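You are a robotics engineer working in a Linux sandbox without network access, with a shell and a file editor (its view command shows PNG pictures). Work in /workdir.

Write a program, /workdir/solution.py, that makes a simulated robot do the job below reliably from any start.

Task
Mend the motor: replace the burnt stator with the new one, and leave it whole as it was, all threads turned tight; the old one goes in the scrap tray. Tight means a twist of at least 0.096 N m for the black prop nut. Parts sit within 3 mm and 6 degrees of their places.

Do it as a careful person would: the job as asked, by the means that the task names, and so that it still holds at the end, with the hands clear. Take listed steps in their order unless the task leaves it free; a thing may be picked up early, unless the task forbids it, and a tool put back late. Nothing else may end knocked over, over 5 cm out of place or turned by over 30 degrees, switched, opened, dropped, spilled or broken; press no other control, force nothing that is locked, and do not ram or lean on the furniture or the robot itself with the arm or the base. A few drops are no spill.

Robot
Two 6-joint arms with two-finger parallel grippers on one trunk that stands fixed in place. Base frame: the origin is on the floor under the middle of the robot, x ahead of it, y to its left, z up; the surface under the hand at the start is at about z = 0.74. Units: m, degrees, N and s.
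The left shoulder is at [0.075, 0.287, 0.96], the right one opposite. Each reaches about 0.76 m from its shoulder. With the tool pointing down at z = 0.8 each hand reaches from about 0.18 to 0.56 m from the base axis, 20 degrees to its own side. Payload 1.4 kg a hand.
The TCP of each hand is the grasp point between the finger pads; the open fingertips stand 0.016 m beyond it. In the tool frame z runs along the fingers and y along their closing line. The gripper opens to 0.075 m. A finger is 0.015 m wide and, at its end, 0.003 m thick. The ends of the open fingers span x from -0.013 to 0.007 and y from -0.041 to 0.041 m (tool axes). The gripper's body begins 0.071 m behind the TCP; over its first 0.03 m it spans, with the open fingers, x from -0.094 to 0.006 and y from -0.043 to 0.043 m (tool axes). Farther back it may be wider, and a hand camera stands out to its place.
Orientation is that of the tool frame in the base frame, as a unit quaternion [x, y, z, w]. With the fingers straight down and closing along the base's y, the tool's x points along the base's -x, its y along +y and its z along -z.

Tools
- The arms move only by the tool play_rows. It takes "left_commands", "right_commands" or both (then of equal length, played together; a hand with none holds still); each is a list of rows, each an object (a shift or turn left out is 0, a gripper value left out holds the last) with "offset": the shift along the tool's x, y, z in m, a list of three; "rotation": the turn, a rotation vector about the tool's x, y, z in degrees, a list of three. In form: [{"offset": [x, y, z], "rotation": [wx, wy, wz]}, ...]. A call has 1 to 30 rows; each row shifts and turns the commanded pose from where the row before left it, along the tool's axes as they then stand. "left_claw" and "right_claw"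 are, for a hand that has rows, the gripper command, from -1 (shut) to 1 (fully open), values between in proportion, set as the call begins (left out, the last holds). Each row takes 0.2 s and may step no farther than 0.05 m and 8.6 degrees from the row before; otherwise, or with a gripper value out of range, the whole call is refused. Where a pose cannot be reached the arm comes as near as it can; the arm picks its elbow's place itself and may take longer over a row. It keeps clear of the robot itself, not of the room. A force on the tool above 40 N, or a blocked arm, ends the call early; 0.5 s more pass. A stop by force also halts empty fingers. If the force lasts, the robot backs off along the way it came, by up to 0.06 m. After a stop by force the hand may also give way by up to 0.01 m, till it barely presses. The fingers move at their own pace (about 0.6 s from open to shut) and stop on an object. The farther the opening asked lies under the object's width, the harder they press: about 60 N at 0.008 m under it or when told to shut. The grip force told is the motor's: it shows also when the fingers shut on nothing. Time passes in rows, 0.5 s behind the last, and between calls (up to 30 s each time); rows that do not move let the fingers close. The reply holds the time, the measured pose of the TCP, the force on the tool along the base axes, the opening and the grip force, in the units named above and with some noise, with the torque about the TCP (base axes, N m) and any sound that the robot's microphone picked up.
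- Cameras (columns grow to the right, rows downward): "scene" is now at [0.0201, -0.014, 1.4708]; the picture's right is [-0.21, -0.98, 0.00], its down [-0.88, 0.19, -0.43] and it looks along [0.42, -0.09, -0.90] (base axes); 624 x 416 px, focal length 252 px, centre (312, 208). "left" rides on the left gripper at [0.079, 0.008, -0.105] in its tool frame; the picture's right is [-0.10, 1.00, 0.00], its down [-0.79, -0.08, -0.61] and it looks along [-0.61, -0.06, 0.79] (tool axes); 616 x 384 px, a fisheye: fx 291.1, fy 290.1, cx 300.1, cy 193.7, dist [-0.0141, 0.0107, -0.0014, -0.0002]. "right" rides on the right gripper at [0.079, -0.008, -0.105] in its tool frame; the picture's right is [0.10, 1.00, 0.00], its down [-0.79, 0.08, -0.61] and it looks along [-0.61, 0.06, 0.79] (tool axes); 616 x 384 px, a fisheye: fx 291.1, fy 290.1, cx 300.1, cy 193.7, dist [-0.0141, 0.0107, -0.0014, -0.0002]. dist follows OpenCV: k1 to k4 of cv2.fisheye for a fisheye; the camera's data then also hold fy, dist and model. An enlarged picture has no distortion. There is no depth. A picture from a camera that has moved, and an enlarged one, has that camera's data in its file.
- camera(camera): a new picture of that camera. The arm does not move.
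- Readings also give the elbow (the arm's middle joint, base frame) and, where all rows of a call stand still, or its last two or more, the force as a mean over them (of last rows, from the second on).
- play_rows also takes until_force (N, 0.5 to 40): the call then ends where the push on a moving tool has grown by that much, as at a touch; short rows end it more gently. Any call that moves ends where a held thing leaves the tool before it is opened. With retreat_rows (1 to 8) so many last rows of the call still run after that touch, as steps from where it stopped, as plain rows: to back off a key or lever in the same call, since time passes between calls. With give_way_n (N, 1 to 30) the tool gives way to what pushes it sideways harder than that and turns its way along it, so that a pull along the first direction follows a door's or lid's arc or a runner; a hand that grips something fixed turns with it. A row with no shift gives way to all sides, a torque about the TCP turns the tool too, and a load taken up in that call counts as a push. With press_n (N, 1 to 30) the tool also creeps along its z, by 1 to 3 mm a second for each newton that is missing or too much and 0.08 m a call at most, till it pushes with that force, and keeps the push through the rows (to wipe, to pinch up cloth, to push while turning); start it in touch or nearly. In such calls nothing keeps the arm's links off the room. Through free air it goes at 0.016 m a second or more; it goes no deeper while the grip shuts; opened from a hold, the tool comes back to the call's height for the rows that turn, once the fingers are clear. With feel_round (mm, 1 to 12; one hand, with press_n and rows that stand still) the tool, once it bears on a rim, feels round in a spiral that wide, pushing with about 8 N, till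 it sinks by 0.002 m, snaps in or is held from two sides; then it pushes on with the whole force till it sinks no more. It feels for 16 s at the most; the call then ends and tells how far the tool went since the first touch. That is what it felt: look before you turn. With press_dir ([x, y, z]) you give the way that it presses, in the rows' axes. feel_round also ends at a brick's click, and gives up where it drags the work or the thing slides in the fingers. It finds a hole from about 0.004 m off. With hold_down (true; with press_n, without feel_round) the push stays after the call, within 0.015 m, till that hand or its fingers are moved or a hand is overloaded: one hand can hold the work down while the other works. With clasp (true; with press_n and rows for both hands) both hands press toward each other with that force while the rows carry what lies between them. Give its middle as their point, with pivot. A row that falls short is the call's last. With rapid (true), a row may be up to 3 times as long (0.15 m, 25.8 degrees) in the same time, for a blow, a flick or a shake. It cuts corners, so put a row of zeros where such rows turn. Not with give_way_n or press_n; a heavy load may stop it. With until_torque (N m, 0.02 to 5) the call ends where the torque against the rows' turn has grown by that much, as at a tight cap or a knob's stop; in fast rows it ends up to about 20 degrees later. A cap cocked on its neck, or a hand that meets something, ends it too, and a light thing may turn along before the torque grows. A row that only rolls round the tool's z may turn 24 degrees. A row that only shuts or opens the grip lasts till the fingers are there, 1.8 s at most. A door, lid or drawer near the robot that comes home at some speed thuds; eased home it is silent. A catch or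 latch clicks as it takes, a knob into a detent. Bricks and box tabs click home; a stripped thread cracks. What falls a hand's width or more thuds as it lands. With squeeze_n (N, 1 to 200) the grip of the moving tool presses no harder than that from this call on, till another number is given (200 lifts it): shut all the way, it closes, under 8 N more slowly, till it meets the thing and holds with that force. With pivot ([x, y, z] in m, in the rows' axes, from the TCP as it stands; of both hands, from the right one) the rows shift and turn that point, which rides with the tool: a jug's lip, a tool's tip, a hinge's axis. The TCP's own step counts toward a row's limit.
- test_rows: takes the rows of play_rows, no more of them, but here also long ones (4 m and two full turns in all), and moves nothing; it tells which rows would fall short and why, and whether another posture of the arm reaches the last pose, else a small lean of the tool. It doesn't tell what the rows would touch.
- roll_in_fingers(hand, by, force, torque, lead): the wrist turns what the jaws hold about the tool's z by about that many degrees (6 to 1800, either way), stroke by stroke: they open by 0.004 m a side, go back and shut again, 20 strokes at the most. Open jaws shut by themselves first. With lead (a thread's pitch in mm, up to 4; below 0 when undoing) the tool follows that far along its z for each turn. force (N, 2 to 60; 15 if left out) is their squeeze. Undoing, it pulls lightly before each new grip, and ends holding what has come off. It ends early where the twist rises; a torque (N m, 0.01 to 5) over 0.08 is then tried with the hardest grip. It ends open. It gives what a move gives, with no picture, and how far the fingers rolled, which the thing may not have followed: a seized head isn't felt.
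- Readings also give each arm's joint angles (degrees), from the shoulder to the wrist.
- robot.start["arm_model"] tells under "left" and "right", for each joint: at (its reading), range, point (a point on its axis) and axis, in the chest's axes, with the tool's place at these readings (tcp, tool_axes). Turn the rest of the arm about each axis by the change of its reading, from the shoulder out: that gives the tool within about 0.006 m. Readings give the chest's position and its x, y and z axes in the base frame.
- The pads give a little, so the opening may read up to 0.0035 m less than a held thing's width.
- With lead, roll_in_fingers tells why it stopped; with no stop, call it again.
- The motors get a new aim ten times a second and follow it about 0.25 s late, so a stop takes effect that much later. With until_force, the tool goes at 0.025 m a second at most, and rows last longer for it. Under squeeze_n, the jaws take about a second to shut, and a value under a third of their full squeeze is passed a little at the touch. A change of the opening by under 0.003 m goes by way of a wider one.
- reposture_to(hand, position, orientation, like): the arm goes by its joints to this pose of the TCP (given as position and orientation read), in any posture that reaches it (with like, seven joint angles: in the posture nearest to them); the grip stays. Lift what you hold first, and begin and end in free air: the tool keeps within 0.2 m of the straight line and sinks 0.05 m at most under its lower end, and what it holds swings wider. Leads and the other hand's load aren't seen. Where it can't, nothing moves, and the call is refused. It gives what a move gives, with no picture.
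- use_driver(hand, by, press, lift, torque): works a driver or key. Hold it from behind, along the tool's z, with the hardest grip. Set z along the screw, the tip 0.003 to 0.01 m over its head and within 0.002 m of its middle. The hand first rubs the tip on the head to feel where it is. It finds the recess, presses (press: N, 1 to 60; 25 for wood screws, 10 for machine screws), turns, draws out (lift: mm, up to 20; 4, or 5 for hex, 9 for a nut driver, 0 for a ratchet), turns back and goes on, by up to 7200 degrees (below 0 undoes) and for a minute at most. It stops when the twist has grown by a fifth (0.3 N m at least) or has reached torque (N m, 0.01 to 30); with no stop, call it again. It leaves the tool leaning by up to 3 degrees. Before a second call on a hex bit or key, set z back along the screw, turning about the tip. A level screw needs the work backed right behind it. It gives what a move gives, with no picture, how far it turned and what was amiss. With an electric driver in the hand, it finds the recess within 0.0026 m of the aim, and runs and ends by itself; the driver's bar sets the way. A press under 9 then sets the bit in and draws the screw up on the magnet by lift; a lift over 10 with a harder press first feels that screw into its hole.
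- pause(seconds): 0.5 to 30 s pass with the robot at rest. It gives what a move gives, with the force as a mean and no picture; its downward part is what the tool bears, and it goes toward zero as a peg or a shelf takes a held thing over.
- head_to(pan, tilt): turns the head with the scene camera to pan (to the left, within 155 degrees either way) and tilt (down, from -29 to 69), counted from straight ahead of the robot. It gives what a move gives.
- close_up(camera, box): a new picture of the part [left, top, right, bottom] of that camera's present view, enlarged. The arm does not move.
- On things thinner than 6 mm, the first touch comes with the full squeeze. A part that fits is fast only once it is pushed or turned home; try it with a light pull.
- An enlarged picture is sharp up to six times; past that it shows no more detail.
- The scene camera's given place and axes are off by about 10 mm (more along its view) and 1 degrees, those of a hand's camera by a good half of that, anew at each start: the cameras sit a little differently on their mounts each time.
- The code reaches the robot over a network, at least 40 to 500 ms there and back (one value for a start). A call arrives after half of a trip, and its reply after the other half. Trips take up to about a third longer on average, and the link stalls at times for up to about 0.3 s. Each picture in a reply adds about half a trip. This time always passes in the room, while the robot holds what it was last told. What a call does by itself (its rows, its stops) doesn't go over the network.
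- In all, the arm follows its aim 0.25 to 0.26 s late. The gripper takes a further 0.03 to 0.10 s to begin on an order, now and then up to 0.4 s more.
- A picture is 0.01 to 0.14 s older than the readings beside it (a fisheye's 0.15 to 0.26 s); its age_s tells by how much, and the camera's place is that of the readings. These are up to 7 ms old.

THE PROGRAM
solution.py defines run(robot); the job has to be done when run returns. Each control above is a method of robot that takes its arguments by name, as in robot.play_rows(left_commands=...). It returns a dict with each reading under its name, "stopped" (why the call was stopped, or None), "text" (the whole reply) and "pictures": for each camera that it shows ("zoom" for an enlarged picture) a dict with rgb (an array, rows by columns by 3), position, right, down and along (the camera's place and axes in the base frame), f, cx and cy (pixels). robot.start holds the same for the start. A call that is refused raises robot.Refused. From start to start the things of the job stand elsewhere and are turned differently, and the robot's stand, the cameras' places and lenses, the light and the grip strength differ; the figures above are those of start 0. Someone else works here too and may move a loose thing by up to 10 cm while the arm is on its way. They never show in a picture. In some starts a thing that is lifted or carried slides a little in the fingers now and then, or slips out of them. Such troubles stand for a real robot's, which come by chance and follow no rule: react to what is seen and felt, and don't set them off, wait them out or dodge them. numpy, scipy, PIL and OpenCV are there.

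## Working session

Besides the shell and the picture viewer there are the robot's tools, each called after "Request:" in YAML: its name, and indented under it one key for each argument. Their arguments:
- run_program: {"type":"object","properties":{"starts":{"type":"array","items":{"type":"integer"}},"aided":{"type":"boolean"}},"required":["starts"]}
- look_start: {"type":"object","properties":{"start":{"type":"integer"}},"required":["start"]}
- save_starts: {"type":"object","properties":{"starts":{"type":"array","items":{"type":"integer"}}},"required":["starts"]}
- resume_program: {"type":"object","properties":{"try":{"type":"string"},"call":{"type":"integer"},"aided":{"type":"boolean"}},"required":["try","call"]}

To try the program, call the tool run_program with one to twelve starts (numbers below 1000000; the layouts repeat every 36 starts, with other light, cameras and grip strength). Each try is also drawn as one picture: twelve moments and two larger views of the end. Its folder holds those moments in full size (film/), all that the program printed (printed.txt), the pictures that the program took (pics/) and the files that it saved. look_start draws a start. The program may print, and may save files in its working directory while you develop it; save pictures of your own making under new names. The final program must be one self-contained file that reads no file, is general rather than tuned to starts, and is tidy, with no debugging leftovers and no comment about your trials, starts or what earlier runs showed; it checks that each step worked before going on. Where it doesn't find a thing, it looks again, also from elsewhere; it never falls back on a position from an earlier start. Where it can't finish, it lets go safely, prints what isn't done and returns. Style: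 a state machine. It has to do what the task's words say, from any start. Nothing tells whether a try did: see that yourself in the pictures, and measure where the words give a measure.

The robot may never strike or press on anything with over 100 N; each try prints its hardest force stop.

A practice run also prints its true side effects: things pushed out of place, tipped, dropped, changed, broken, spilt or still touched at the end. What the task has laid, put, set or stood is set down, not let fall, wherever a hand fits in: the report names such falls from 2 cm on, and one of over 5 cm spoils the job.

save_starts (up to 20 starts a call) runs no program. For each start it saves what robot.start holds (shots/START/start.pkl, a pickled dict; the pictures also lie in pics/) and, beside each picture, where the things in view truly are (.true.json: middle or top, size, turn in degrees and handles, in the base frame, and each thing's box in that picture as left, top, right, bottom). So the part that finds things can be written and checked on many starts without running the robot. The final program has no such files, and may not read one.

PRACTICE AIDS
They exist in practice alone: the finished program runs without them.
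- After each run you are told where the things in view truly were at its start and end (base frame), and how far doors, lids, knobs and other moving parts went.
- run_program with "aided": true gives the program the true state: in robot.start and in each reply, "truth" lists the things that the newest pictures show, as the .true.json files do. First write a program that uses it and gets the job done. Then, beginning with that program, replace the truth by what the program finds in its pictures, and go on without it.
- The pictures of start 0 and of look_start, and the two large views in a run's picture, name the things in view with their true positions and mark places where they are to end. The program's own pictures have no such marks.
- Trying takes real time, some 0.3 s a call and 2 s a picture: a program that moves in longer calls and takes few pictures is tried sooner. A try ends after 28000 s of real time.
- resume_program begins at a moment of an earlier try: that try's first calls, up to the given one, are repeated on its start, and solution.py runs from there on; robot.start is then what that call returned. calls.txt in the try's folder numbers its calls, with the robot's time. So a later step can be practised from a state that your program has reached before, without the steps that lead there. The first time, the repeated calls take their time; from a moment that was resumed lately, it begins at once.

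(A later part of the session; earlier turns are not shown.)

```bash
cd /workdir/dev && cat src/d_arm.py
```

```text
# ---------------------------------------------------------------- the arms

class Trouble(Exception):
    """A step did not work."""


JOINT_RANGE = np.array([(-148, 173), (-88, 118), (2, 175), (-88, 88), (2, 178), (-118, 118)])
REST_PLACES = {"left": (0.20, 0.24, 1.02), "right": (0.22, -0.40, 1.02)}
TRAVEL_HEIGHT = TABLE + 0.155
FULL_SQUEEZE = 200
# With less length than this to spare, the elbow is nearly straight and the tool strays from its readings.
AMPLE_SPARE = 0.025


def swung(tool, rotation):
    """A tool pose turned about its pads."""
    pads = (tool @ PAD)[:3, 3]
    return pose(pads, rotation) @ pose(-pads) @ tool


def trunk_gap(aim):
    """How far the hand keeps in front of the trunk."""
    x, _, z = carried(aim, HAND).T
    return x[(TRUNK_SPAN[0] < z) & (z < TRUNK_SPAN[1])].min(initial=1.0) - TRUNK_FRONT


def between(start, end, step, degrees):
    """Tool poses from start to end, a row apart, that keep the pads on a straight line."""
    first, last = (np.r_[(tool @ PAD)[:3, 3], Rotation.from_matrix(tool[:3, :3] @ DOWN).as_euler("ZYX")]
                   for tool in (start, end))
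    way = last - first
    count = int(max(np.linalg.norm(way[:3]) / step, np.degrees(np.abs(way[3:]).sum()) / degrees)) + 1
    return [pose(at[:3], Rotation.from_euler("ZYX", at[3:]).as_matrix() @ DOWN) @ inverse(PAD)
            for at in np.linspace(first, last, count + 1)[1:]]


class Arm:
    """One arm with its gripper and camera.

    read and aim are the tool's pose as the motors tell it and as it is commanded; tool is its true
    pose, as far as the camera has shown it. hold is the tool's pose in the frame of the held thing.
    shunned holds the poses at which something went wrong.
    """

    def __init__(self, robot, readings, side):
        self.robot, self.readings, self.side = robot, readings, side
        self.sign = 1 if side == "right" else -1
        self.shoulder = pose((0.06, -0.3 * self.sign, 0.96))
        self.lens = robot.start["pictures"][side]
        self.mount = inverse(camera_pose(self.lens)) @ self.read
        self.shift, self.twist, self.roll = np.zeros(3), np.eye(3), np.eye(3)
        self.wristed = True  #DEV
        self.aim = self.read
        self.held = self.hold = self.green = None
        self.shunned = []
        self.calibrated = self.resting = self.shut = self.snapped = False

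    def reading(self, name):
        return self.readings[f"{self.side}_{name}"]

    @property
    def read(self):
        return pose(self.reading("position"), Rotation.from_quat(self.reading("orientation")).as_matrix())

    @property
    def tool(self):
        return self.as_true(self.read)

    @property
    def camera(self):
        return self.tool @ inverse(self.mount)

    @property
    def load(self):
        """The frame of the held thing."""
        return self.tool @ inverse(self.hold)

    @property
    def tips(self):
        """The height of the fingertips."""
        return carried(self.tool, np.vstack(both_fingers(FINGER, self.width)))[:, 2].min()

    @property
    def width(self):
        return self.reading("gripper_width")

    @property
    def push(self):
        return self.reading("mean force")[2]

    @property
    def torque(self):
        return self.reading("wrist_torque")[2]

    def as_true(self, read):
        wrist = read @ WRIST_JOINT
        return pose(wrist[:3, 3] + self.shift, self.twist @ wrist[:3, :3] @ self.roll) @ inverse(WRIST_JOINT)

    def as_read(self, tool):
        wrist = tool @ WRIST_JOINT
        return pose(wrist[:3, 3] - self.shift, self.twist.T @ wrist[:3, :3] @ self.roll.T) @ inverse(WRIST_JOINT)

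    def learn(self, tool):
        """Note where the tool truly is now, as a shift and a twist of the wrist and a roll of its last joint."""
        true, read = tool @ WRIST_JOINT, self.read @ WRIST_JOINT
        self.roll = turn(turn_vector(read[:3, :3].T @ true[:3, :3]) * UP)
        self.shift, self.twist = (true - read)[:3, 3], true[:3, :3] @ (read[:3, :3] @ self.roll).T

    # ---- reach

    def bearing(self, frame):
        """The direction in which a frame lies from the shoulder."""
        x, y = (frame - self.shoulder)[:2, 3]
        return np.degrees(np.arctan2(y, x))

    def posture(self, aim):
        """The wrist's roll at a pose, the degrees left to the nearest joint limit, and the length to spare."""
        wrist = carried(aim, (-0.044, 0, -0.1663)) - self.shoulder[:3, 3]
        swing = np.degrees(np.arctan2(wrist[1], wrist[0]))
        local = rot("z", -swing) @ aim[:3, :3] @ DOWN
        pitch = np.arctan2(local[0, 2], local[2, 2])
        sway, roll = -np.arcsin(local[1, 2]), np.arctan2(local[1, 0], local[1, 1])
        out, up = np.hypot(*wrist[:2]) + 0.074 * np.sin(pitch) - 0.02, wrist[2] + 0.074 * np.cos(pitch)
        upper, fore, span = 0.264, 0.25224, np.hypot(out, up)
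        bend = np.arccos(np.clip((span ** 2 - upper ** 2 - fore ** 2) / (2 * upper * fore), -1, 1))
        lift = np.arctan2(out, up) - np.arctan2(fore * np.sin(bend), upper + fore * np.cos(bend))
        lift, elbow, pitch, sway, roll = np.degrees([lift, bend + 0.2402, pitch, sway, roll])
        angles = np.array([self.sign * swing, lift, elbow, pitch - lift - elbow + 180, 90 - self.sign * sway, roll])
        return roll, np.minimum(angles - JOINT_RANGE[:, 0], JOINT_RANGE[:, 1] - angles).min(), upper + fore - span

    def strain(self, tool):
        """How awkward a pose is for the arm: 0 at ease, about 1 near its limits, infinite beyond them."""
        aim = self.as_read(tool)
        roll, margin, spare = self.posture(aim)
        if margin < 3 or spare < 0.008 or abs(roll) > 108 or trunk_gap(aim) < 0.003:
            return np.inf
        return max(1 - margin / 15, 0) ** 2 + 3 * max(1 - spare / 0.04, 0) ** 2 + 0.3 * (roll / 100) ** 2

    def within_reach(self, aim, least=0.002):
        """The aim, kept off the trunk, and drawn in or with the fingers swung outward till the arm reaches it."""
        inward = unit((self.shoulder - aim)[:3, 3] * (1, 1, 0))
        for way, (draw, swing) in itertools.product(np.arange(0, 0.15, 0.002), ((1, 0), (0, 6), (1, 6))):
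            eased = pose(way * draw * inward) @ swung(aim, turn(way * swing * np.cross(UP, inward)))
            eased[0, 3] -= min(trunk_gap(eased), 0)
            _, margin, spare = self.posture(eased)
            if margin > 1 and spare > least:
                return eased
        return aim

    # ---- moves

    def play(self, waypoints, opening=None, **options):
        """Move the commanded pose through waypoints that are a row apart, and check how it went."""
        aim, rows = self.aim, []
        for waypoint in waypoints:
            change = inverse(aim) @ waypoint
            offset, spin = change[:3, 3].round(4), np.degrees(turn_vector(change[:3, :3])).round(1)
            if np.abs(offset).max() < 0.00015 and np.abs(spin).max() < 0.15:
                offset = spin = np.zeros(3)
            aim = nudged(aim, np.r_[offset, np.radians(spin)])
            rows.append({"offset": offset.tolist(), "rotation": spin.tolist()})
        options[f"{self.side}_commands"] = rows
        if opening is not None:
            options[f"{self.side}_claw"] = float(np.clip(2 * opening / OPENING - 1, -1, 1))
        reply = self.robot.play_rows(**options)
        self.aim, self.shut = aim, self.shut if opening is None else opening == 0
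        self.readings.update({f"{self.side}_mean force": reply[f"{self.side}_contact_force"], **reply})
        self.resting = False
        self.snapped |= "snap" in reply["text"]
        log_call(self, "play", options, reply)  #DEV
        stopped = reply["stopped"] or ("the pose is out of reach" if "out of reach" in reply["text"] else "")
        if stopped:
            self.stay()
        if self.held and self.width < 0.7 * self.held.width:
            lost, self.held = self.held, None
            lost.frame, lost.fallen = levelled(self.load), True
            raise Trouble(f"the {lost.name} is no longer in the fingers")
        if stopped:
            raise Trouble(f"the {self.side} arm stopped: {stopped}")

    def stay(self):
        """Command the very pose that the tool has, since a stop leaves the commanded one in doubt."""
        self.aim = self.read
        try:
            self.readings.update(self.robot.reposture_to(hand=self.side, position=self.reading("position"),
                                                         orientation=self.reading("orientation"),
                                                         like=self.reading("joint angles")))
        except self.robot.Refused as refusal:
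            print(f"the {self.side} arm goes on from where it stopped: {refusal}")

    def drive(self, aims=(), step=0.03, rest=3, wait=0, **options):
        """Wait for some rows, move the commanded pose through aims, and rest for some rows."""
        step_turn = 20 if options.get("rapid") else 8.2
        way = [self.aim] * (1 + wait)
        for aim in aims:
            *passed, last = between(way[-1], aim, step, step_turn)
            for waypoint in [*map(self.within_reach, passed), last]:
                way += between(way[-1], waypoint, 0.045, step_turn + 0.1)
        way += way[-1:] * rest
        for first in range(1, len(way), 30):
            self.play(way[first:first + 30], **options)
        if len(way) > 4 + wait + rest and min(self.posture(end)[2] for end in (way[0], way[-1])) < 1.4 * AMPLE_SPARE:
            self.play(way[-1:] * 3)

    def rise(self, height, **options):
        self.drive([self.within_reach(raised(self.aim, height))], **options)

    def way_up(self, aim):
        """Aims that lead from a pose up to the height at which the hand clears the work."""
        climb = max(TRAVEL_HEIGHT - (self.as_true(aim) @ PAD)[2, 3], 0)
        top = raised(aim, climb)
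        if climb > 0.04:
            top[0, 3] = max(top[0, 3], TRUNK_FRONT + 0.075)
        return [self.within_reach(stage, AMPLE_SPARE) for stage in (aim, raised(aim, min(climb, 0.04)), top)]

    def travel(self, tool, **options):
        self.drive(self.way_up(self.aim)[1:] + self.way_up(self.as_read(tool))[::-1], **options)

    def withdraw(self):
        """Bring the hand back beside the trunk, clear of the work and of the head's view."""
        if not self.resting:
            self.drive(self.way_up(self.aim)[1:] + [pose(REST_PLACES[self.side], tool_axes(-20))])
            self.resting = True

    def settle(self, tool, aside=0.001, height=0.001):
        """Bring the tool to a pose near by, adding to the command what the joints' friction holds back."""
        aim = self.as_read(tool)
        if distance(aim, self.read) < 0.003 and abs((aim - self.read)[2, 3]) < 0.007:
            aim = pose((self.aim - self.read)[:3, 3]) @ aim
        for count in range(7):
            error = ((tool - self.tool) @ PAD)[:3, 3]
            level = abs(error[2]) < height
            if level and np.hypot(*error[:2]) < aside and (count or angle(tool, self.tool) < 1.5):
                return
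            if count:
                aim = pose(error * (0.6, 0.6, 0 if level else 0.9)) @ aim
            self.drive([aim], step=0.008, rest=2)
            if np.linalg.norm((self.aim - self.read)[:3, 3]) > 0.01:
                self.drive([self.read])
                raise Trouble(f"something is in the way of the {self.side} hand")

    def probe(self, way, force, step=0.0015, lead=0.0, over=None, free=None):
        """Creep up by way, or down if it is negative; True if that force held the hand back and it eased off.

        The first lead of the way is gone in one move. With over, the tool is kept above that pose.
        free is the push that is read without any touch.
        """
        sign, start = np.sign(way), self.read[2, 3]
        free = self.push if free is None else free
        stride = max(lead, step)
        while sign * (self.read[2, 3] - start) < abs(way):
            height = self.read[2, 3]
            aside = np.zeros(2) if over is None else 0.4 * ((over - self.tool) @ PAD)[:2, 3]
            self.drive([pose((*aside, sign * stride)) @ self.aim], step=0.004, rest=2)
            lag = (self.read - self.aim)[2, 3]
            stuck = sign * (self.read[2, 3] - height) < stride - 0.3 * step
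            if sign * (free - self.push) > (force if stuck else force + 3) or abs(lag) > 0.015:
                self.drive([raised(self.aim, lag)], rest=2)
                return True
            stride = step
        return False

    def shut_on(self, thing, squeeze=FULL_SQUEEZE):
        self.drive(rest=2, opening=0, squeeze_n=squeeze)
        if abs(self.width - thing.width) > 0.0018:
            raise Trouble(f"the fingers shut to {self.width * 1000:.1f} mm, which is not the {thing.name}'s width")

    def take(self, thing):
        """Note that the shut fingers now carry the thing."""
        self.held, self.hold, thing.known = thing, inverse(thing.frame) @ self.tool, False

    def let_go(self):
        if self.held:
            self.held.frame, self.held.known = self.held.rested(self.load), True
            self.held = None
        self.drive(rest=1, opening=self.width + PLAY)

    # ---- the hand's camera

    def look(self, point, radius, with_load=False):
        """An enlarged view of what lies within radius of a point, with the hand and its load hidden."""
        ray = carried(inverse(self.camera), point)
        half = int(np.clip(self.lens["f"] * np.arctan2(radius, np.linalg.norm(ray)), 90, 190))
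        middle = unit(ray[:2]) * np.arctan2(np.hypot(*ray[:2]), ray[2]) * self.lens["f"]
        size = np.array(self.lens["rgb"].shape[1::-1])
        middle = np.clip(middle + (self.lens["cx"], self.lens["cy"]), half, size - half).round()
        part = [int(edge) for edge in np.r_[middle - half, middle + half]]
        view = View(self.robot.close_up(camera=self.side, box=part)["pictures"]["zoom"], self.green)
        view.camera = self.camera
        halves = (np.vstack([FINGER[1:6], FINGER[5] * (1, 0, 1)]), np.vstack([FINGER[[0, 1, 5, 6]], FINGER_ROOT]))
        view.hide(self.tool, [PALM, *(body for half in halves for body in both_fingers(half, self.width))])
        if self.held and not with_load:
            view.hide(self.load, self.held.bodies, 6)
        return view

    def find_fingers(self):
        """Learn how the camera sits on the hand from how the open fingers show in it; True if they did."""
        view = self.look(carried(self.tool, (0, 0, -0.003)), 0.062)

        def drawing(frame):
            for sign, corners in zip((1, -1), both_fingers(FINGER, self.width)):
                sides = np.tile(np.diff(corners, axis=0), (12, 1))
                points = np.tile(corners[:-1], (12, 1)) + np.repeat(np.linspace(0.1, 0.9, 12), 6)[:, None] * sides
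                pixels = view.pixels(carried(frame, points))
                along = unit(view.pixels(carried(frame, points + 0.01 * sign * sides)) - pixels)
                yield "dark", points, pixels, along[:, ::-1] * (1, -1)

        guesses = [pose((0, 0, depth)) @ self.mount for depth in np.linspace(-0.028, 0.028, 15)]
        reach = 0.18 * view.f
        frame, share = max((fit(view, guess, drawing, MOUNTED, (10, 5, 3, 2), shift)
                            for guess in guesses for _, shift in best_shifts(view, drawing(guess), reach, 2)),
                           key=lambda result: result[1])
        log("fingers", self.side, round(share, 2), (frame - self.mount)[:3, 3] * 1000); fit(view, frame, drawing, [1e-6] * 7, (2,)); show(view, "fingers")  #DEV
        if share > 0.8:
            self.mount = frame
        return share > 0.8
```

```bash
cd /workdir/dev && cat src/e_bench.py
```

```text
# ---------------------------------------------------------------- the bench, and plans for moving things on it

# To move a thing: the arm puts the tool at hold in the thing's frame, and carries or rakes it to goal.
Move = namedtuple("Move", "cost arm thing hold goal")
Raking = namedtuple("Raking", Move._fields)
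# A thing may be put on frame, turned by any of the spins and tipped by tip.
Place = namedtuple("Place", "cost frame spins tip", defaults=[0])
NO_MOVE = Move(np.inf, None, None, None, None)
LEANS = (-46, -40, -30, -20, -10, 0, 5, 10, 15, 20, 25, 30, 35, 40, 43, 46, 49, 52, 90)
TIPPING_LEANS = {90: (-46, 52), 180: (-40, 43)}
REGRIP_COST, DETOUR_COST, STRIPPING_COST, MOST_COST = 1.5, 6, 8, 30
FAR_OFF, RAKE_LENGTH = 0.6, 0.065


def cheapest(moves):
    return min(moves, key=lambda move: move.cost, default=NO_MOVE)


def nearness(gaps, least, ample):
    """The cost of gaps: none where they are ample, 1 where they are least, and rising steeply under that."""
    return np.sum(np.maximum((ample - gaps) / (ample - least), 0) ** 2 + 10 * np.maximum(1 - gaps / least, 0) ** 2)


def gaps_to(boxes, points):
    """How far each box, whose sides lie along the axes, is from the nearest of some points."""
    low, high = np.min(boxes, axis=1, keepdims=True), np.max(boxes, axis=1, keepdims=True)
    return np.linalg.norm(np.clip(points, low, high) - points, axis=2).min(axis=1, initial=1.0)


def covered(placings):
    """The table's cells under some things, each given with its frame."""
    cells = np.zeros(FIELD.shape[:2], np.uint8)
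    for thing, frame in placings:
        cv2.fillConvexPoly(cells, cv2.convexHull(np.int32(cell_of(carried(frame, thing.points)).round())), 1)
    return cells


class Bench:
    """What is known of the table and the things on it."""

    def __init__(self):
        self.stand = Thing("motor stand", BASE, "blue", (130, 100, 16), period=180)
        self.stand.points = np.vstack([self.stand.points, lattice((0.04, 0.04, 0.046), True),
                                       np.linspace(0, SHAFT_TOP, 24)[:, None] * UP])
        self.tray = Thing("scrap tray", TRAY, "yellow", (96, 96, 24), period=90)
        self.tray.points = self.tray.points[np.abs(self.tray.points[:, :2]).max(axis=1) > 0.044]
        stator = dict(size=(35, 35, 15), period=30, seat=46, width=33.8, foot=0.5, gates=(116, 67.5))
        self.burnt = Thing("burnt stator", BURNT_STATOR, "black", **stator)
        self.new = Thing("new stator", NEW_STATOR, "orange", **stator)
        self.bell = Thing("bell", BELL, "grey", (42, 42, 22), period=60, seat=54, width=40.7, foot=1.5, gates=(102,),
                          underside=BELL_UNDERSIDE)
        self.propeller = Thing("propeller", PROPELLER, "grey", (230, 25, 10), period=180, seat=76, width=20.7)
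        self.collar = Thing("collar", COLLAR, "orange", (19, 19, 9), seat=86, width=17.5, foot=1.5)
        self.nut = Thing("prop nut", NUT, "black", (24, 24, 12), seat=95, width=22.7, foot=1, underside=NUT_UNDERSIDE)
        self.spinner = Thing("spinner", SPINNER, "red", (18, 18, 20), seat=108, width=16.8)
        outer = [self.bell, self.propeller, self.collar, self.nut, self.spinner]
        self.stack, self.mended = [self.burnt, *outer], [self.new, *outer]
        # Things that are easily told apart come first, so that they aren't taken for the others.
        self.things = [self.stand, self.tray, self.spinner, self.new, self.collar, self.propeller, self.bell,
                       self.burnt, self.nut]
        for part in self.stack:
            part.known = True
        self.mat = np.zeros(FIELD.shape[:2], np.uint8)
        self.walls, self.wall_gaps, self.shunned = np.zeros((0, 3)), np.ones(FIELD.shape[:2]), []

    @property
    def known(self):
        return [thing for thing in self.things if thing.known]

    @property
    def scrapped(self):
        return self.burnt.known and self.burnt not in self.stack and self.in_tray(self.burnt.frame)

    @property
    def loose(self):
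        """The small parts that lie about."""
        return [part for part in self.known
                if part.is_round and part not in self.stack and not (part is self.burnt and self.scrapped)]

    def neighbours(self, thing):
        return [part for part in self.loose if part is not thing
                and distance(part.frame, thing.frame) < (part.size[1] + thing.size[1]) / 2 + 0.015]

    def overhung(self, thing):
        """Whether a loose part lies under or close by the blades of the mounted propeller."""
        blades = carried(self.seat(self.propeller), self.propeller.points)
        return thing in self.loose and np.linalg.norm((blades - thing.frame[:3, 3])[:, :2], axis=1).min() < 0.07

    def found(self, thing, frame):
        """Note where a thing stands now, turned no more than its looks demand; what it bears has gone along."""
        # Which way up a fallen part lies shows badly from afar, so that is left to the hand that reaches for it.
        frame = thing.ground(frame)
        if tip_of(thing.frame) and not thing.doubts and distance(frame, thing.frame) < 0.04:
            frame = pose((frame - thing.ground(thing.frame))[:3, 3]) @ thing.frame
        back = heading(inverse(frame) @ thing.frame)
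        frame = turned(frame, back - wrapped(back, thing.period) if thing.period else back)
        borne = self.stack if thing is self.stand else [self.burnt] if thing is self.tray and self.scrapped else []
        for part in borne:
            part.frame = frame @ inverse(thing.frame) @ part.frame
        thing.frame, thing.known = thing.rested(frame), True

    def seat(self, part):
        return raised(self.stand.frame, part.seat)

    def standoff(self, part):
        """How far a part on the shaft stands above its seat."""
        return part.frame[2, 3] - TABLE - part.seat

    def sits_well(self, part):
        """Whether a part on the shaft is turned as it was and, unless others lie on it, is down on its seat."""
        askew = wrapped(heading(inverse(self.seat(part)) @ part.frame), part.period) if part.period else 0
        most = THREAD_LENGTH + 0.002 if part is self.nut else 0.0016
        return abs(askew) < 4 and (part is not self.stack[-1] or self.standoff(part) < most)

    def seats(self, thing):
        """A part's seat as it was and, at a cost, the turns of it that look the same."""
        return [Place(0, self.seat(thing), [0]),
                Place(0 if thing is self.new else 1, self.seat(thing), range(0, 360, thing.period or 30))]

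    def tray_places(self):
        return [Place(20 * np.linalg.norm(spot), self.tray.frame @ pose(spot + TRAY_FLOOR * UP), range(0, 360, 15))
                for spot in box((-8, 0, 8), (-8, 0, 8), (0,))]

    def spots_on(self, ground):
        """Frames near which a small part may lie in the tray or on the stand's plate."""
        spots = [TRAY_FLOOR * UP] if ground is self.tray else box((-40, 40), (-25, 25), (16,))
        return [ground.frame @ pose(spot) for spot in spots]

    def on_shaft(self, frame):
        return distance(frame, self.stand.frame) < 0.01

    def in_tray(self, frame):
        return np.abs((inverse(self.tray.frame) @ frame)[:2, 3]).max() < 0.03

    def pieces_above(self, thing):
        """The pieces of the motor above one of its things, from the top down, in that thing's frame."""
        start = self.stack[-1].frame[2, 3] + self.stack[-1].size[2] - TABLE if self.stack else self.burnt.seat
        pieces = placed(self.stand.frame, bare_shaft(start))
        for part in itertools.takewhile(lambda part: part is not thing, reversed(self.stack)):
            pieces += placed(part.frame, unmarked(part.pieces) if part is self.propeller or part.fallen else part.pieces)
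        return placed(inverse(thing.frame), pieces)

    # ---- the table

    def chart(self, view):
        """Note where a view from the head shows the mat, and what stands up behind it."""
        for thing in self.known:
            view.hide(thing.frame, [thing.points])
        green = np.uint8(from_above(view, view.map("mat")) > 0.9)
        green = cv2.morphologyEx(green, cv2.MORPH_OPEN, disc(0.008))
        under = cv2.dilate(covered((thing, thing.frame) for thing in self.known if thing not in self.stack), disc(0.015))
        _, labels, sizes, _ = cv2.connectedComponentsWithStats(green | under)
        self.mat = green & (labels == 1 + sizes[1:, cv2.CC_STAT_AREA].argmax())
        pale = np.uint8(from_above(view, view.map("pale")) > 0.5) & (1 - green)
        pale = cv2.morphologyEx(pale, cv2.MORPH_OPEN, disc(0.02))
        away = unit(FIELD[..., :2] - view.camera[:2, 3])
        backed = np.all([sample(pale, cell_of(FIELD[..., :2] + depth * away)) for depth in (0, 0.015, 0.03)], axis=0)
        fronted = np.any([sample(self.mat, cell_of(FIELD[..., :2] - depth * away))
                          for depth in np.arange(0.01, 0.3, 0.01)], axis=0)
        foot = backed & fronted & (cv2.dilate(self.mat, disc(0.012)) > 0)
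        self.wall_gaps = cv2.distanceTransform(np.uint8(~foot), cv2.DIST_L2, 5) * CELL
        foot = FIELD[::3, ::3][foot[::3, ::3]]
        self.walls = np.vstack([foot + height * UP for height in np.arange(0.01, 0.3, 0.04)])
        dump("chart", (view.picture, self.mat, foot))  #DEV

    def places(self, thing, arms, tip, taken=()):
        """Places on the bare mat, within the arms' reach, at which to lay a thing that is tipped so far."""
        others = [(other, other.frame) for other in self.known if other is not thing] + list(taken)
        room = cv2.distanceTransform(self.mat & (1 - covered(others)), cv2.DIST_L2, 5) * CELL
        cost = 2 * np.linalg.norm(FIELD - self.stand.frame[:3, 3], axis=2) + ramp(FIELD[..., 0], 0.29, 0.2)
        cost += ramp(self.wall_gaps, 0.15, 0.05)
        for spot in self.shunned:
            cost += 5 * (np.linalg.norm((FIELD - spot[:3, 3])[..., :2], axis=2) < 0.05)
        for arm in arms:
            cost += (np.maximum(np.linalg.norm((FIELD - arm.shoulder[:3, 3])[..., :2], axis=2) - 0.42, 0) / 0.12) ** 2
        found, spins = [], range(0, 360, 15 if thing.is_round else 180)
        for yaw in [0] if thing.is_round else range(0, 180, 10):
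            margin = cv2.erode(room, np.uint8(footprint(thing, yaw)))
            ample = 0.035 if thing.is_round else 0.02
            costs = np.where(margin > 0.006, cost + 2 * ramp(margin, ample, 0) ** 2, np.inf)
            for _ in range(30 if tip else 8 if thing.is_round else 2):
                cell = np.unravel_index(costs.argmin(), costs.shape)
                found.append(Place(costs[cell], pose(FIELD[cell], rot("z", yaw)), spins, tip))
                costs[np.linalg.norm(FIELD - FIELD[cell], axis=2) < 0.03] = np.inf
        return [way for place in found for way in self.ways_on(thing, arms, place)] if tip > 45 else found

    def ways_on(self, thing, arms, place):
        """Each turn of a place for a tipped part, with the cost of the grip that will tip it further."""
        efforts = [self.efforts(arm, thing, place.frame) for arm in arms]
        for spin in place.spins:
            frame = thing.rested(turned(place.frame, spin) @ thing.lie(place.tip))
            grip = min(effort(frame @ hold) for effort in efforts for lean in TIPPING_LEANS[tip_of(frame)]
                       for hold in thing.holds(tip_of(frame), lean))
            yield place._replace(cost=place.cost + min(grip, MOST_COST / 2), spins=[spin])

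    def righting_places(self, thing, arm):
        """Places at which a fallen part lies a quarter turn nearer to upright."""
        tip = tip_of(thing.frame)
        # A part sinks the last few degrees by itself, but the bell stays on its edge only if it is set square.
        return self.places(thing, [arm], tip - (90 if thing is self.bell and tip == 180 else 82))

    # ---- plans

    def efforts(self, arm, thing, place):
        """A function that tells how hard it is for an arm to have a thing at a place, from the tool's pose."""
        points = np.vstack([self.walls, TRUNK + arm.shift,
                            *(carried(other.frame, other.points) for other in self.known if other is not thing)])
        away = np.linalg.norm(points[:, :2] - place[:2, 3], axis=1)
        points = points[(away < 0.3) & (away >= (0.025 if self.on_shaft(place) else 0))]
        lift = TABLE + SHAFT_TOP + 0.012 - place[2, 3] if self.on_shaft(place) else thing.height(place) + 0.018
        fingers = [room for one in FINGER_ROOM for room in both_fingers(one, thing.width + PLAY)]
        sight_line = np.linspace(inverse(arm.mount)[:3, 3], PAD[:3, 3], 8)[1:-1, None]
        known = {}

        def crowding(tool):
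            near, corners = carried(inverse(tool), points), carried(tool, np.vstack(BODY_ROOM))
            near = near[np.all(np.abs(near[:, :2]) < (0.125, 0.09), axis=1)]
            gaps = gaps_to(BODY_ROOM, near)
            return (nearness(gaps_to(fingers, near), 0.003, 0.012) / 2
                    + (nearness(gaps, 0.012, 0.03) if gaps.all() else np.inf)
                    + nearness(corners[:, 2].min() - TABLE, 0.006, 0.02)
                    + 0.5 * (gaps_to(sight_line, near).min() < 0.014)
                    + 0.7 * sum(distance(tool, other) < 0.03 and angle(tool, other) < 20 for other in arm.shunned))

        def effort(tool):
            key = (tool * 1000).round().astype(int).tobytes()
            if key not in known:
                strain = max(arm.strain(tool), arm.strain(raised(tool, lift))) if -42 < lean_of(tool) < 50 else np.inf
                known[key] = strain if strain == np.inf else strain + crowding(tool)
            return known[key]

        return effort

    def easiest(self, arm, thing, frame, places):
        """The easiest move by which an arm brings a thing from a frame to one of the places."""
        if arm.held is thing:
            holds = [(0, arm.hold)]
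        else:
            effort = self.efforts(arm, thing, frame)
            steepest = 25 if any(map(self.on_shaft, [frame] + [place.frame for place in places])) else 90
            holds = [hold for lean in LEANS if abs(lean) <= steepest for hold in thing.holds(tip_of(frame), lean)]
            holds = sorted((((lean_of(frame @ hold) / 30) ** 2 + effort(frame @ hold), hold) for hold in holds),
                           key=lambda entry: entry[0])
        best = NO_MOVE
        for place in sorted(places, key=lambda place: place.cost):
            if place.cost + holds[0][0] >= best.cost:
                break
            effort = self.efforts(arm, thing, place.frame)
            for (hold_cost, hold), spin in itertools.product(holds, place.spins):
                if place.cost + hold_cost + 0.05 >= best.cost:
                    break
                goal = turned(place.frame, spin)
                if place.tip:
                    goal = turned(goal @ thing.lie(place.tip), -np.degrees(np.arctan2(hold[1, 2], hold[0, 2])))
                cost = place.cost + hold_cost + effort(goal @ hold)
                if cost < best.cost:
                    best = Move(cost, arm, thing, hold, goal)
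        return best

    def plan_aside(self, arm, thing):
        """How to lay a part aside, leaving room for the propeller where that is to go next."""
        taken = []
        if thing is not self.propeller:
            goal = self.plan_aside(arm, self.propeller).goal if self.propeller in self.stack else None
            taken = [(self.propeller, self.seat(self.propeller) if goal is None else goal)]
        return self.easiest(arm, thing, thing.frame, self.places(thing, [arm], tip_of(thing.frame), taken))

    def plan(self, thing, places, takers, givers):
        """The first move that gets a thing to one of the places, at once or by way of a place on the mat."""
        moves = [self.easiest(arm, thing, thing.frame, places) for arm in takers if arm in givers]
        for taker, giver in itertools.product(takers, givers):
            if min(move.cost for move in moves) > REGRIP_COST + 0.5:
                first = self.easiest(taker, thing, thing.frame, self.places(thing, {taker, giver}, tip_of(thing.frame)))
                if first.arm:
                    second = self.easiest(giver, thing, first.goal, places)
                    moves.append(first._replace(cost=first.cost + REGRIP_COST + second.cost))
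        return cheapest(moves)

    def plan_detour(self, arms, thing):
        """How to make a thing easier to take: by clearing away what lies beside it, or by raking it nearer."""
        moves = [self.plan_aside(arm, part) for arm in arms for part in self.neighbours(thing)]
        if all(distance(arm.shoulder, thing.frame) > FAR_OFF for arm in arms):
            moves += [move for arm in arms for move in self.rakings(arm, thing)]
        move = cheapest(moves)
        return move._replace(cost=move.cost + DETOUR_COST)

    def rakings(self, arm, thing):
        """Ways to draw a thing nearer with the back of a finger. Rolled on its side, the hand reaches farthest."""
        others = np.vstack([carried(other.frame, other.points) for other in self.known if other is not thing])[:, :2]
        top, radius = thing.ground(thing.frame)[:3, 3] + thing.height(thing.frame) * UP, thing.size[1] / 2
        effort = self.efforts(arm, thing, thing.frame)
        yaws = arm.bearing(thing.frame) + np.arange(-30, 31, 10)
        for yaw, lean, roll in itertools.product(yaws, range(41, 58, 4), (90, -90)):
            outward = rot("z", yaw)[:, 0]
            tool = pose(top + (radius + 0.009) * outward, tool_axes(yaw, lean) @ rot("z", roll)) @ inverse(TIP)
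            way = pose(-RAKE_LENGTH * outward)
            path = np.linspace(top, carried(way, top), 7)[1:, None, :2]
            crowding = nearness(np.linalg.norm(others - path, axis=2).min() - radius, 0.008, 0.025)
            cost = max(effort(tool), effort(way @ tool)) + crowding
            yield Raking(cost, arm, thing, inverse(thing.frame) @ tool, way @ thing.frame)

    def plan_strokes(self, arm):
        """The tool's pose on the nut in the middle of a stroke of the wrist."""
        nut = self.nut
        effort = self.efforts(arm, nut, nut.frame)
        sweep = [turned(nut.frame, yaw) for yaw in np.linspace(-STROKE / 2, STROKE / 2, 4)]
        return cheapest(Move((lean / 20) ** 2 + max(effort(frame @ hold) for frame in sweep), arm, nut, hold, nut.frame)
                        for lean in range(-10, 30, 5) for hold in nut.holds(0, lean))
```

```bash
cd /workdir/dev && sed -n 1,290p src/f_job.py
```

```text
# ---------------------------------------------------------------- the job

# The nut is run down with a light squeeze, under which the fingers slip once it is snug. It counts as
# tight from 0.096 N m, and is turned to well over that, as the joints' friction shows in the reading.
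RUNNING_SQUEEZE = 30
SNUG_TORQUE, TIGHT_TORQUE, FULL_TORQUE = 0.11, 0.17, 0.26
MOST_STROKES = round(1.6 * THREAD_LENGTH / THREAD_PITCH * 360 / STROKE)
FEELING_STEPS = 0.0014 * np.array([(0, 0), (0, 0), (1, 0), (-1, 0), (0, 1), (0, -1)])
MOST_MOVES, MOST_TROUBLES = 70, 20


class Job:
    """The state machine. Each state is a method that returns the next one, or None at the end.

    tight: whether the nut has been turned tight. cornered: a stray part that can't be had till the propeller is off.
    """

    def __init__(self, robot):
        self.robot, self.bench = robot, Bench()
        readings = dict(robot.start)
        self.arms = [Arm(robot, readings, side) for side in ("right", "left")]
        self.head = View(robot.start["pictures"]["scene"])
        self.move, self.moves, self.troubles = NO_MOVE, 0, 0
        self.tight, self.cornered = False, None

    def run(self):
        state = self.survey
        state = getattr(self, getattr(self, "dev_state", "survey"))  #DEV
        while state:
            log("STATE", state.__name__, self.move.thing and self.move.thing.name, "cpu %.0f" % time.process_time())  #DEV
            dev_keep(self, state)  #DEV
            try:
                state = state()
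            except (Trouble, self.robot.Refused) as trouble:
                print(f"{state.__name__}: {trouble}")
                log("TROUBLE", trouble)  #DEV
                self.troubles += 1
                if self.troubles >= DEV_TROUBLES: return  #DEV
                state = self.recover if self.troubles < MOST_TROUBLES else self.give_up

    @property
    def main(self):
        """The arm that works on the motor."""
        return min(self.arms, key=lambda arm: distance(arm.shoulder, self.bench.stand.frame))

    @property
    def carrier(self):
        return next((arm for arm in self.arms if arm.held), None)

    @property
    def missing(self):
        held = [arm.held for arm in self.arms]
        return [thing for thing in self.bench.things if not thing.known and thing not in held]

    # ---- looking

    def head_view(self):
        """An enlarged view of the table from the head, with the arms out of the way."""
        for arm in self.arms:
            arm.withdraw()
        corners = self.head.pixels(carried(inverse(self.head.camera), box((180, 800), (-400, 350), (1000 * TABLE,))))
        part = np.clip([corners.min(axis=0), corners.max(axis=0)], 0, self.head.size).astype(int).ravel().tolist()
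        view = View(self.robot.close_up(camera="scene", box=part)["pictures"]["zoom"])
        for arm in self.arms:
            view.hide(arm.read, [np.vstack([PALM, *both_fingers(FINGER, OPENING)]), WRIST, *BODY_ROOM], 20)
        return view

    def search(self, view, things):
        """Look in a view for things whose place isn't known: on the mat, then in the tray and on the stand."""
        bench, hands = self.bench, view.hidden
        for thing, ground in itertools.product(things, (None, bench.tray, bench.stand)):
            if thing.known or ground and not (ground.known and thing.is_round):
                continue
            view.hidden = hands.copy()
            for other in bench.known:
                if other is not ground and thing is not bench.stand:
                    view.hide(other.frame, other.bodies)
            guesses, reach = (bench.spots_on(ground), 0.03) if ground else (likely_places(view, thing), 0.012)
            frame = find(view, thing, guesses, reach, 0.4 if thing is bench.stand else 0.78)
            if frame is not None:
                bench.found(thing, frame)

    def lookout(self, arm, swing=0, lean=None):
        """A tool pose high over the table from which the hand's camera faces the stand, or turns from it."""
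        stand = self.bench.stand.frame
        yaw, short = arm.bearing(stand), max(distance(stand, arm.shoulder) - 0.34, 0.11)
        lean = np.degrees(np.arctan2(short + 0.08, 0.27)) - 37 if lean is None else lean
        return pose(stand[:3, 3] + rot("z", yaw) @ (-short, 0, 0.2), tool_axes(yaw + swing, lean))

    def bring_out(self, arm):
        """Make room for an arm, and at its first use learn where its fingers truly are."""
        for other in self.arms:
            if other is not arm:
                other.withdraw()
        if arm.calibrated:
            return
        for swing in np.roll((0, 30, -30), self.troubles):
            arm.travel(self.lookout(arm, swing), opening=OPENING)
            arm.green = arm.look(self.bench.stand.frame[:3, 3], 0.2).green
            if arm.find_fingers():
                self.sight(arm, 0.07)
                arm.calibrated = True
                return
        raise Trouble(f"the {arm.side} fingers don't show clearly in their camera")

    def sight(self, arm, reach=0.02):
        """Learn where the tool truly is from how the stand shows in its camera."""
        stand = self.bench.stand
        view = arm.look(carried(stand.frame, 0.05 * UP), 0.085)
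        frame, share = locate_stand(view, self.bench.pieces_above(stand), stand.frame, reach)
        log("sight q%.2f" % share, "moved", ((stand.frame @ inverse(frame) @ arm.tool - arm.tool)[:3, 3] * 1000).round(1), "turn %.1f" % angle(frame, stand.frame), "twist %.1f" % angle(pose(axes=arm.twist), np.eye(4))); show(view, "sight"); dev_case(view, "sight", [stand.frame], reach, [(t.name, t.frame) for t in self.bench.stack], frame)  #DEV
        if share < (0.72 if stand.doubts < 2 else 0.58) or angle(frame, stand.frame) > (7 if arm.calibrated else 15):
            stand.known, stand.doubts = False, stand.doubts + 1
            raise Trouble("the motor stand doesn't show where it was")
        if share >= 0.72:
            stand.doubts = 0
        arm.learn(stand.frame @ inverse(frame) @ arm.tool)
        view.camera = arm.camera
        return view

    def see(self, arm, thing, felt=False):
        """Bring a thing's frame up to date with the hand's camera; felt tells that its height has been felt."""
        bench = self.bench
        if thing in bench.stack:
            view = self.sight(arm)
            view.hide(thing.frame, [piece.body for piece in bench.pieces_above(thing)], 2)
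            frame = recognise_threaded(view, thing, bench.seat(thing))
        else:
            view = arm.look(thing.middle(thing.frame), min(thing.size[0] * 0.7, 0.06) + 0.022)
            if thing is not bench.tray and bench.in_tray(thing.frame):
                view.peep(bench.tray.frame, TRAY_MOUTH)
            spots = [raised(thing.ground(thing.frame), height) for height in (0, -0.012, 0.012)]
            frame = recognise_felt(view, thing) if felt else recognise_lie(view, thing, spots, 0.0225)
            thing.known = frame is not None
        if frame is None:
            thing.doubts += 1
            raise Trouble(f"the {thing.name} doesn't show where it was")
        surprise = tilt(inverse(thing.frame) @ thing.rested(frame))
        thing.frame, thing.doubts = thing.rested(frame), 0
        thing.fallen = tip_of(frame) > 0 or thing.fallen and thing in bench.stack and not bench.sits_well(thing)
        if thing in bench.stack:
            thing.frame[:2, 3] = bench.stand.frame[:2, 3]
        if surprise > 20:
            raise Trouble(f"the {thing.name} doesn't lie the way it seemed to")

    def check_grip(self, arm, just_taken=False):
        """Learn how the held thing sits in the fingers, where it may have slid; True if it shows there."""
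        thing = arm.held
        view = arm.look(thing.middle(arm.load), 0.04, with_load=True)
        frame, share = recognise(view, thing, [arm.load], 0.005 if just_taken else 0.002, STANDING, 0.55)
        if frame is None or distance(frame, arm.load) > (0.0025 if just_taken else 0.0008):
            log("SLID")  #DEV
            guesses = [turned(arm.tool @ PAD, tip, "y") @ inverse(arm.hold @ PAD) for tip in (0, 12, -12, 24, -24)]
            slid, slid_share = recognise(view, thing, guesses, 0.008, SLID)
            frame = slid if slid_share > share + 0.03 else frame
        if frame is not None:
            arm.hold = inverse(frame) @ arm.tool
        log("hold", ((arm.hold @ PAD)[:3, 3] * 1000).round(1), Rotation.from_matrix(arm.hold[:3, :3] @ DOWN).as_euler("ZYX", True).round(1))  #DEV
        return frame is not None

    def check_stack(self, arm):
        """Make sure that the parts on the shaft sit well, and that work above the propeller hasn't turned it."""
        bench = self.bench
        if bench.propeller in bench.stack[:-1]:
            self.see(arm, bench.propeller)
            log("standoff prop yaw %.1f" % heading(inverse(bench.stand.frame) @ bench.propeller.frame))  #DEV
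        for part in bench.stack:
            if not bench.sits_well(part):
                raise Trouble(f"the {part.name} doesn't sit as it should")

    def check_bare(self, arm, goal):
        """Make sure that nothing lies where the held thing is to go."""
        view = arm.look(goal[:3, 3], arm.held.size[0] / 2 + 0.02)
        pixels = view.pixels(carried(inverse(view.camera) @ arm.held.ground(goal), arm.held.points * (1, 1, 0)))
        pixels = pixels[view.shows(pixels) & (sample(view.hidden, pixels) == 0)]
        log("bare", len(pixels), (sample(view.map("mat"), pixels) < 0.5).sum())  #DEV
        if (sample(view.map("mat"), pixels) < 0.5).sum() > 0.15 * len(pixels):
            raise Trouble(f"the place meant for the {arm.held.name} isn't bare")

    # ---- steps that several states share

    def begin(self, move, thing):
        if move.cost > MOST_COST:
            raise Trouble(f"no way was found to move the {thing.name}")
        self.move = move
        log("MOVE", thing.name, move.arm.side, "cost %.2f" % move.cost, "lean %.0f" % lean_of(thing.frame @ move.hold) + (" tip %.0f>%.0f" % (tilt(thing.frame), tilt(move.goal)) if tilt(thing.frame) + tilt(move.goal) > 1 else ""), "yaws", [round(heading(turned(f @ move.hold, 180))) for f in (thing.frame, move.goal) if f is not None], "goal", move.goal[:3, 3], round(heading(move.goal)))  #DEV
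        self.bring_out(move.arm)

    def reach_for(self):
        """Bring the open fingers round the thing of the present move, looking again on the way down."""
        _, arm, thing, hold, _ = self.move
        height, on_motor = thing.height(thing.frame), thing in self.bench.stack

        def clearance():
            return arm.tips - thing.ground(thing.frame)[2, 3]

        arm.travel(raised(thing.frame @ hold, height + (0.02 if on_motor else 0.035)), opening=thing.width + PLAY)
        self.see(arm, thing)
        arm.settle(raised(thing.frame @ hold, height + 0.003), 0.003, 0.004)
        if on_motor:
            arm.settle(raised(thing.frame @ hold, 0.001), 0.003, 0.004)
            self.see(arm, thing)
            arm.settle(thing.frame @ hold)
            return
        if not arm.probe(-clearance() - 0.012, 3, 0.002, clearance() - 0.005):
            raise Trouble(f"the table wasn't felt beside the {thing.name}")
        log("floor %.1f" % (1000 * clearance()))  #DEV
        if clearance() > max(0.007, 0.6 * height):
            raise Trouble(f"the fingers met something on their way down beside the {thing.name}")
        thing.frame = felt = raised(thing.frame, clearance())
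        arm.rise(0.003, rest=2)
        for _ in range(3):
            self.see(arm, thing, felt=True)
            grip = raised(thing.frame @ hold, (felt - thing.frame)[2, 3])
            off = distance(grip, arm.tool)
            arm.settle(raised(grip, 0.0025), 0.0015, 0.003)
            if off < 0.004:
                break
        arm.settle(grip)

    def strokes(self, way, squeeze):
        """Turn the nut off the thread if way is 1, onto it if way is -1; yields after each stroke, still gripping."""
        _, arm, nut, hold, _ = self.move
        lead = way * THREAD_PITCH * STROKE / 360
        press = 0.001 * min(way, 0)

        def grip(side):
            return turned(nut.frame, side * way * STROKE / 2) @ hold

        def swing_to(aim):
            arm.drive([aim], rest=2, wait=2 * arm.shut, opening=nut.width + PLAY, rapid=True)

        self.reach_for()
        for count in range(MOST_STROKES):
            if count % 6 == 0 or distance(arm.aim, arm.read) > 0.005:
                course = []
                for side in (1, 0, -1):
                    swing_to(arm.as_read(grip(side)))
                    self.see(arm, nut)
                    course.insert(0, arm.as_read(grip(side)))
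            else:
                swing_to(start)
            arm.settle(grip(-1), 0.0015, 0.002)
            start = raised(arm.aim, lead)
            arm.shut_on(nut, squeeze)
            climb = arm.read[2, 3] - course[0][2, 3] + press
            arm.drive([raised(arm.aim, press), raised(course[1], climb + lead / 2), raised(course[2], climb + lead)], rest=2)
            nut.frame = raised(nut.frame, lead)
            yield

    def twist_home(self, arm, nut):
        """Turn the snug nut on in small steps with the hardest grip; returns the twist at which it stood."""
        arm.let_go()
        arm.drive([swung(arm.aim, rot("z", 45))])
        arm.shut_on(nut)
        twists = []
        while len(twists) < 15 and max(twists, default=0) < FULL_TORQUE:
            arm.drive([swung(arm.aim, rot("z", -3))], rest=2)
            twists.append(arm.torque)
        arm.let_go()
        log("twists", twists)  #DEV
        return max(twists[-2:])

    def lift_off(self, arm, thing, pull, free):
        """Pull lightly at the gripped top part of the motor, and lift it off if it comes; True if it did."""
        hold = inverse(thing.frame) @ arm.tool
        if arm.probe(0.003, pull, 0.0012, 0.002, free=free):
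            return False
        self.bench.stack.pop()
        thing.frame = arm.tool @ inverse(hold)
        arm.take(thing)
        self.leave_shaft(arm)
        self.check_grip(arm, just_taken=True)
        return True

    def leave_shaft(self, arm):
        arm.rise(max(TABLE + SHAFT_TOP + 0.012 - arm.load[2, 3], 0), step=0.006, opening=0, squeeze_n=FULL_SQUEEZE)

    # ---- states

    def survey(self):
        """Look from the head whether the things are still in their places, and find those that aren't."""
        bench = self.bench
        view = self.head_view()
        for thing in bench.known:
            limit = 0.12 if thing in (bench.stand, bench.tray) else 0.7
            borne = thing in bench.stack or thing is bench.burnt and bench.scrapped
            thing.known = borne or coloured(view, thing, thing.frame, "mat", 0.5) < limit
```

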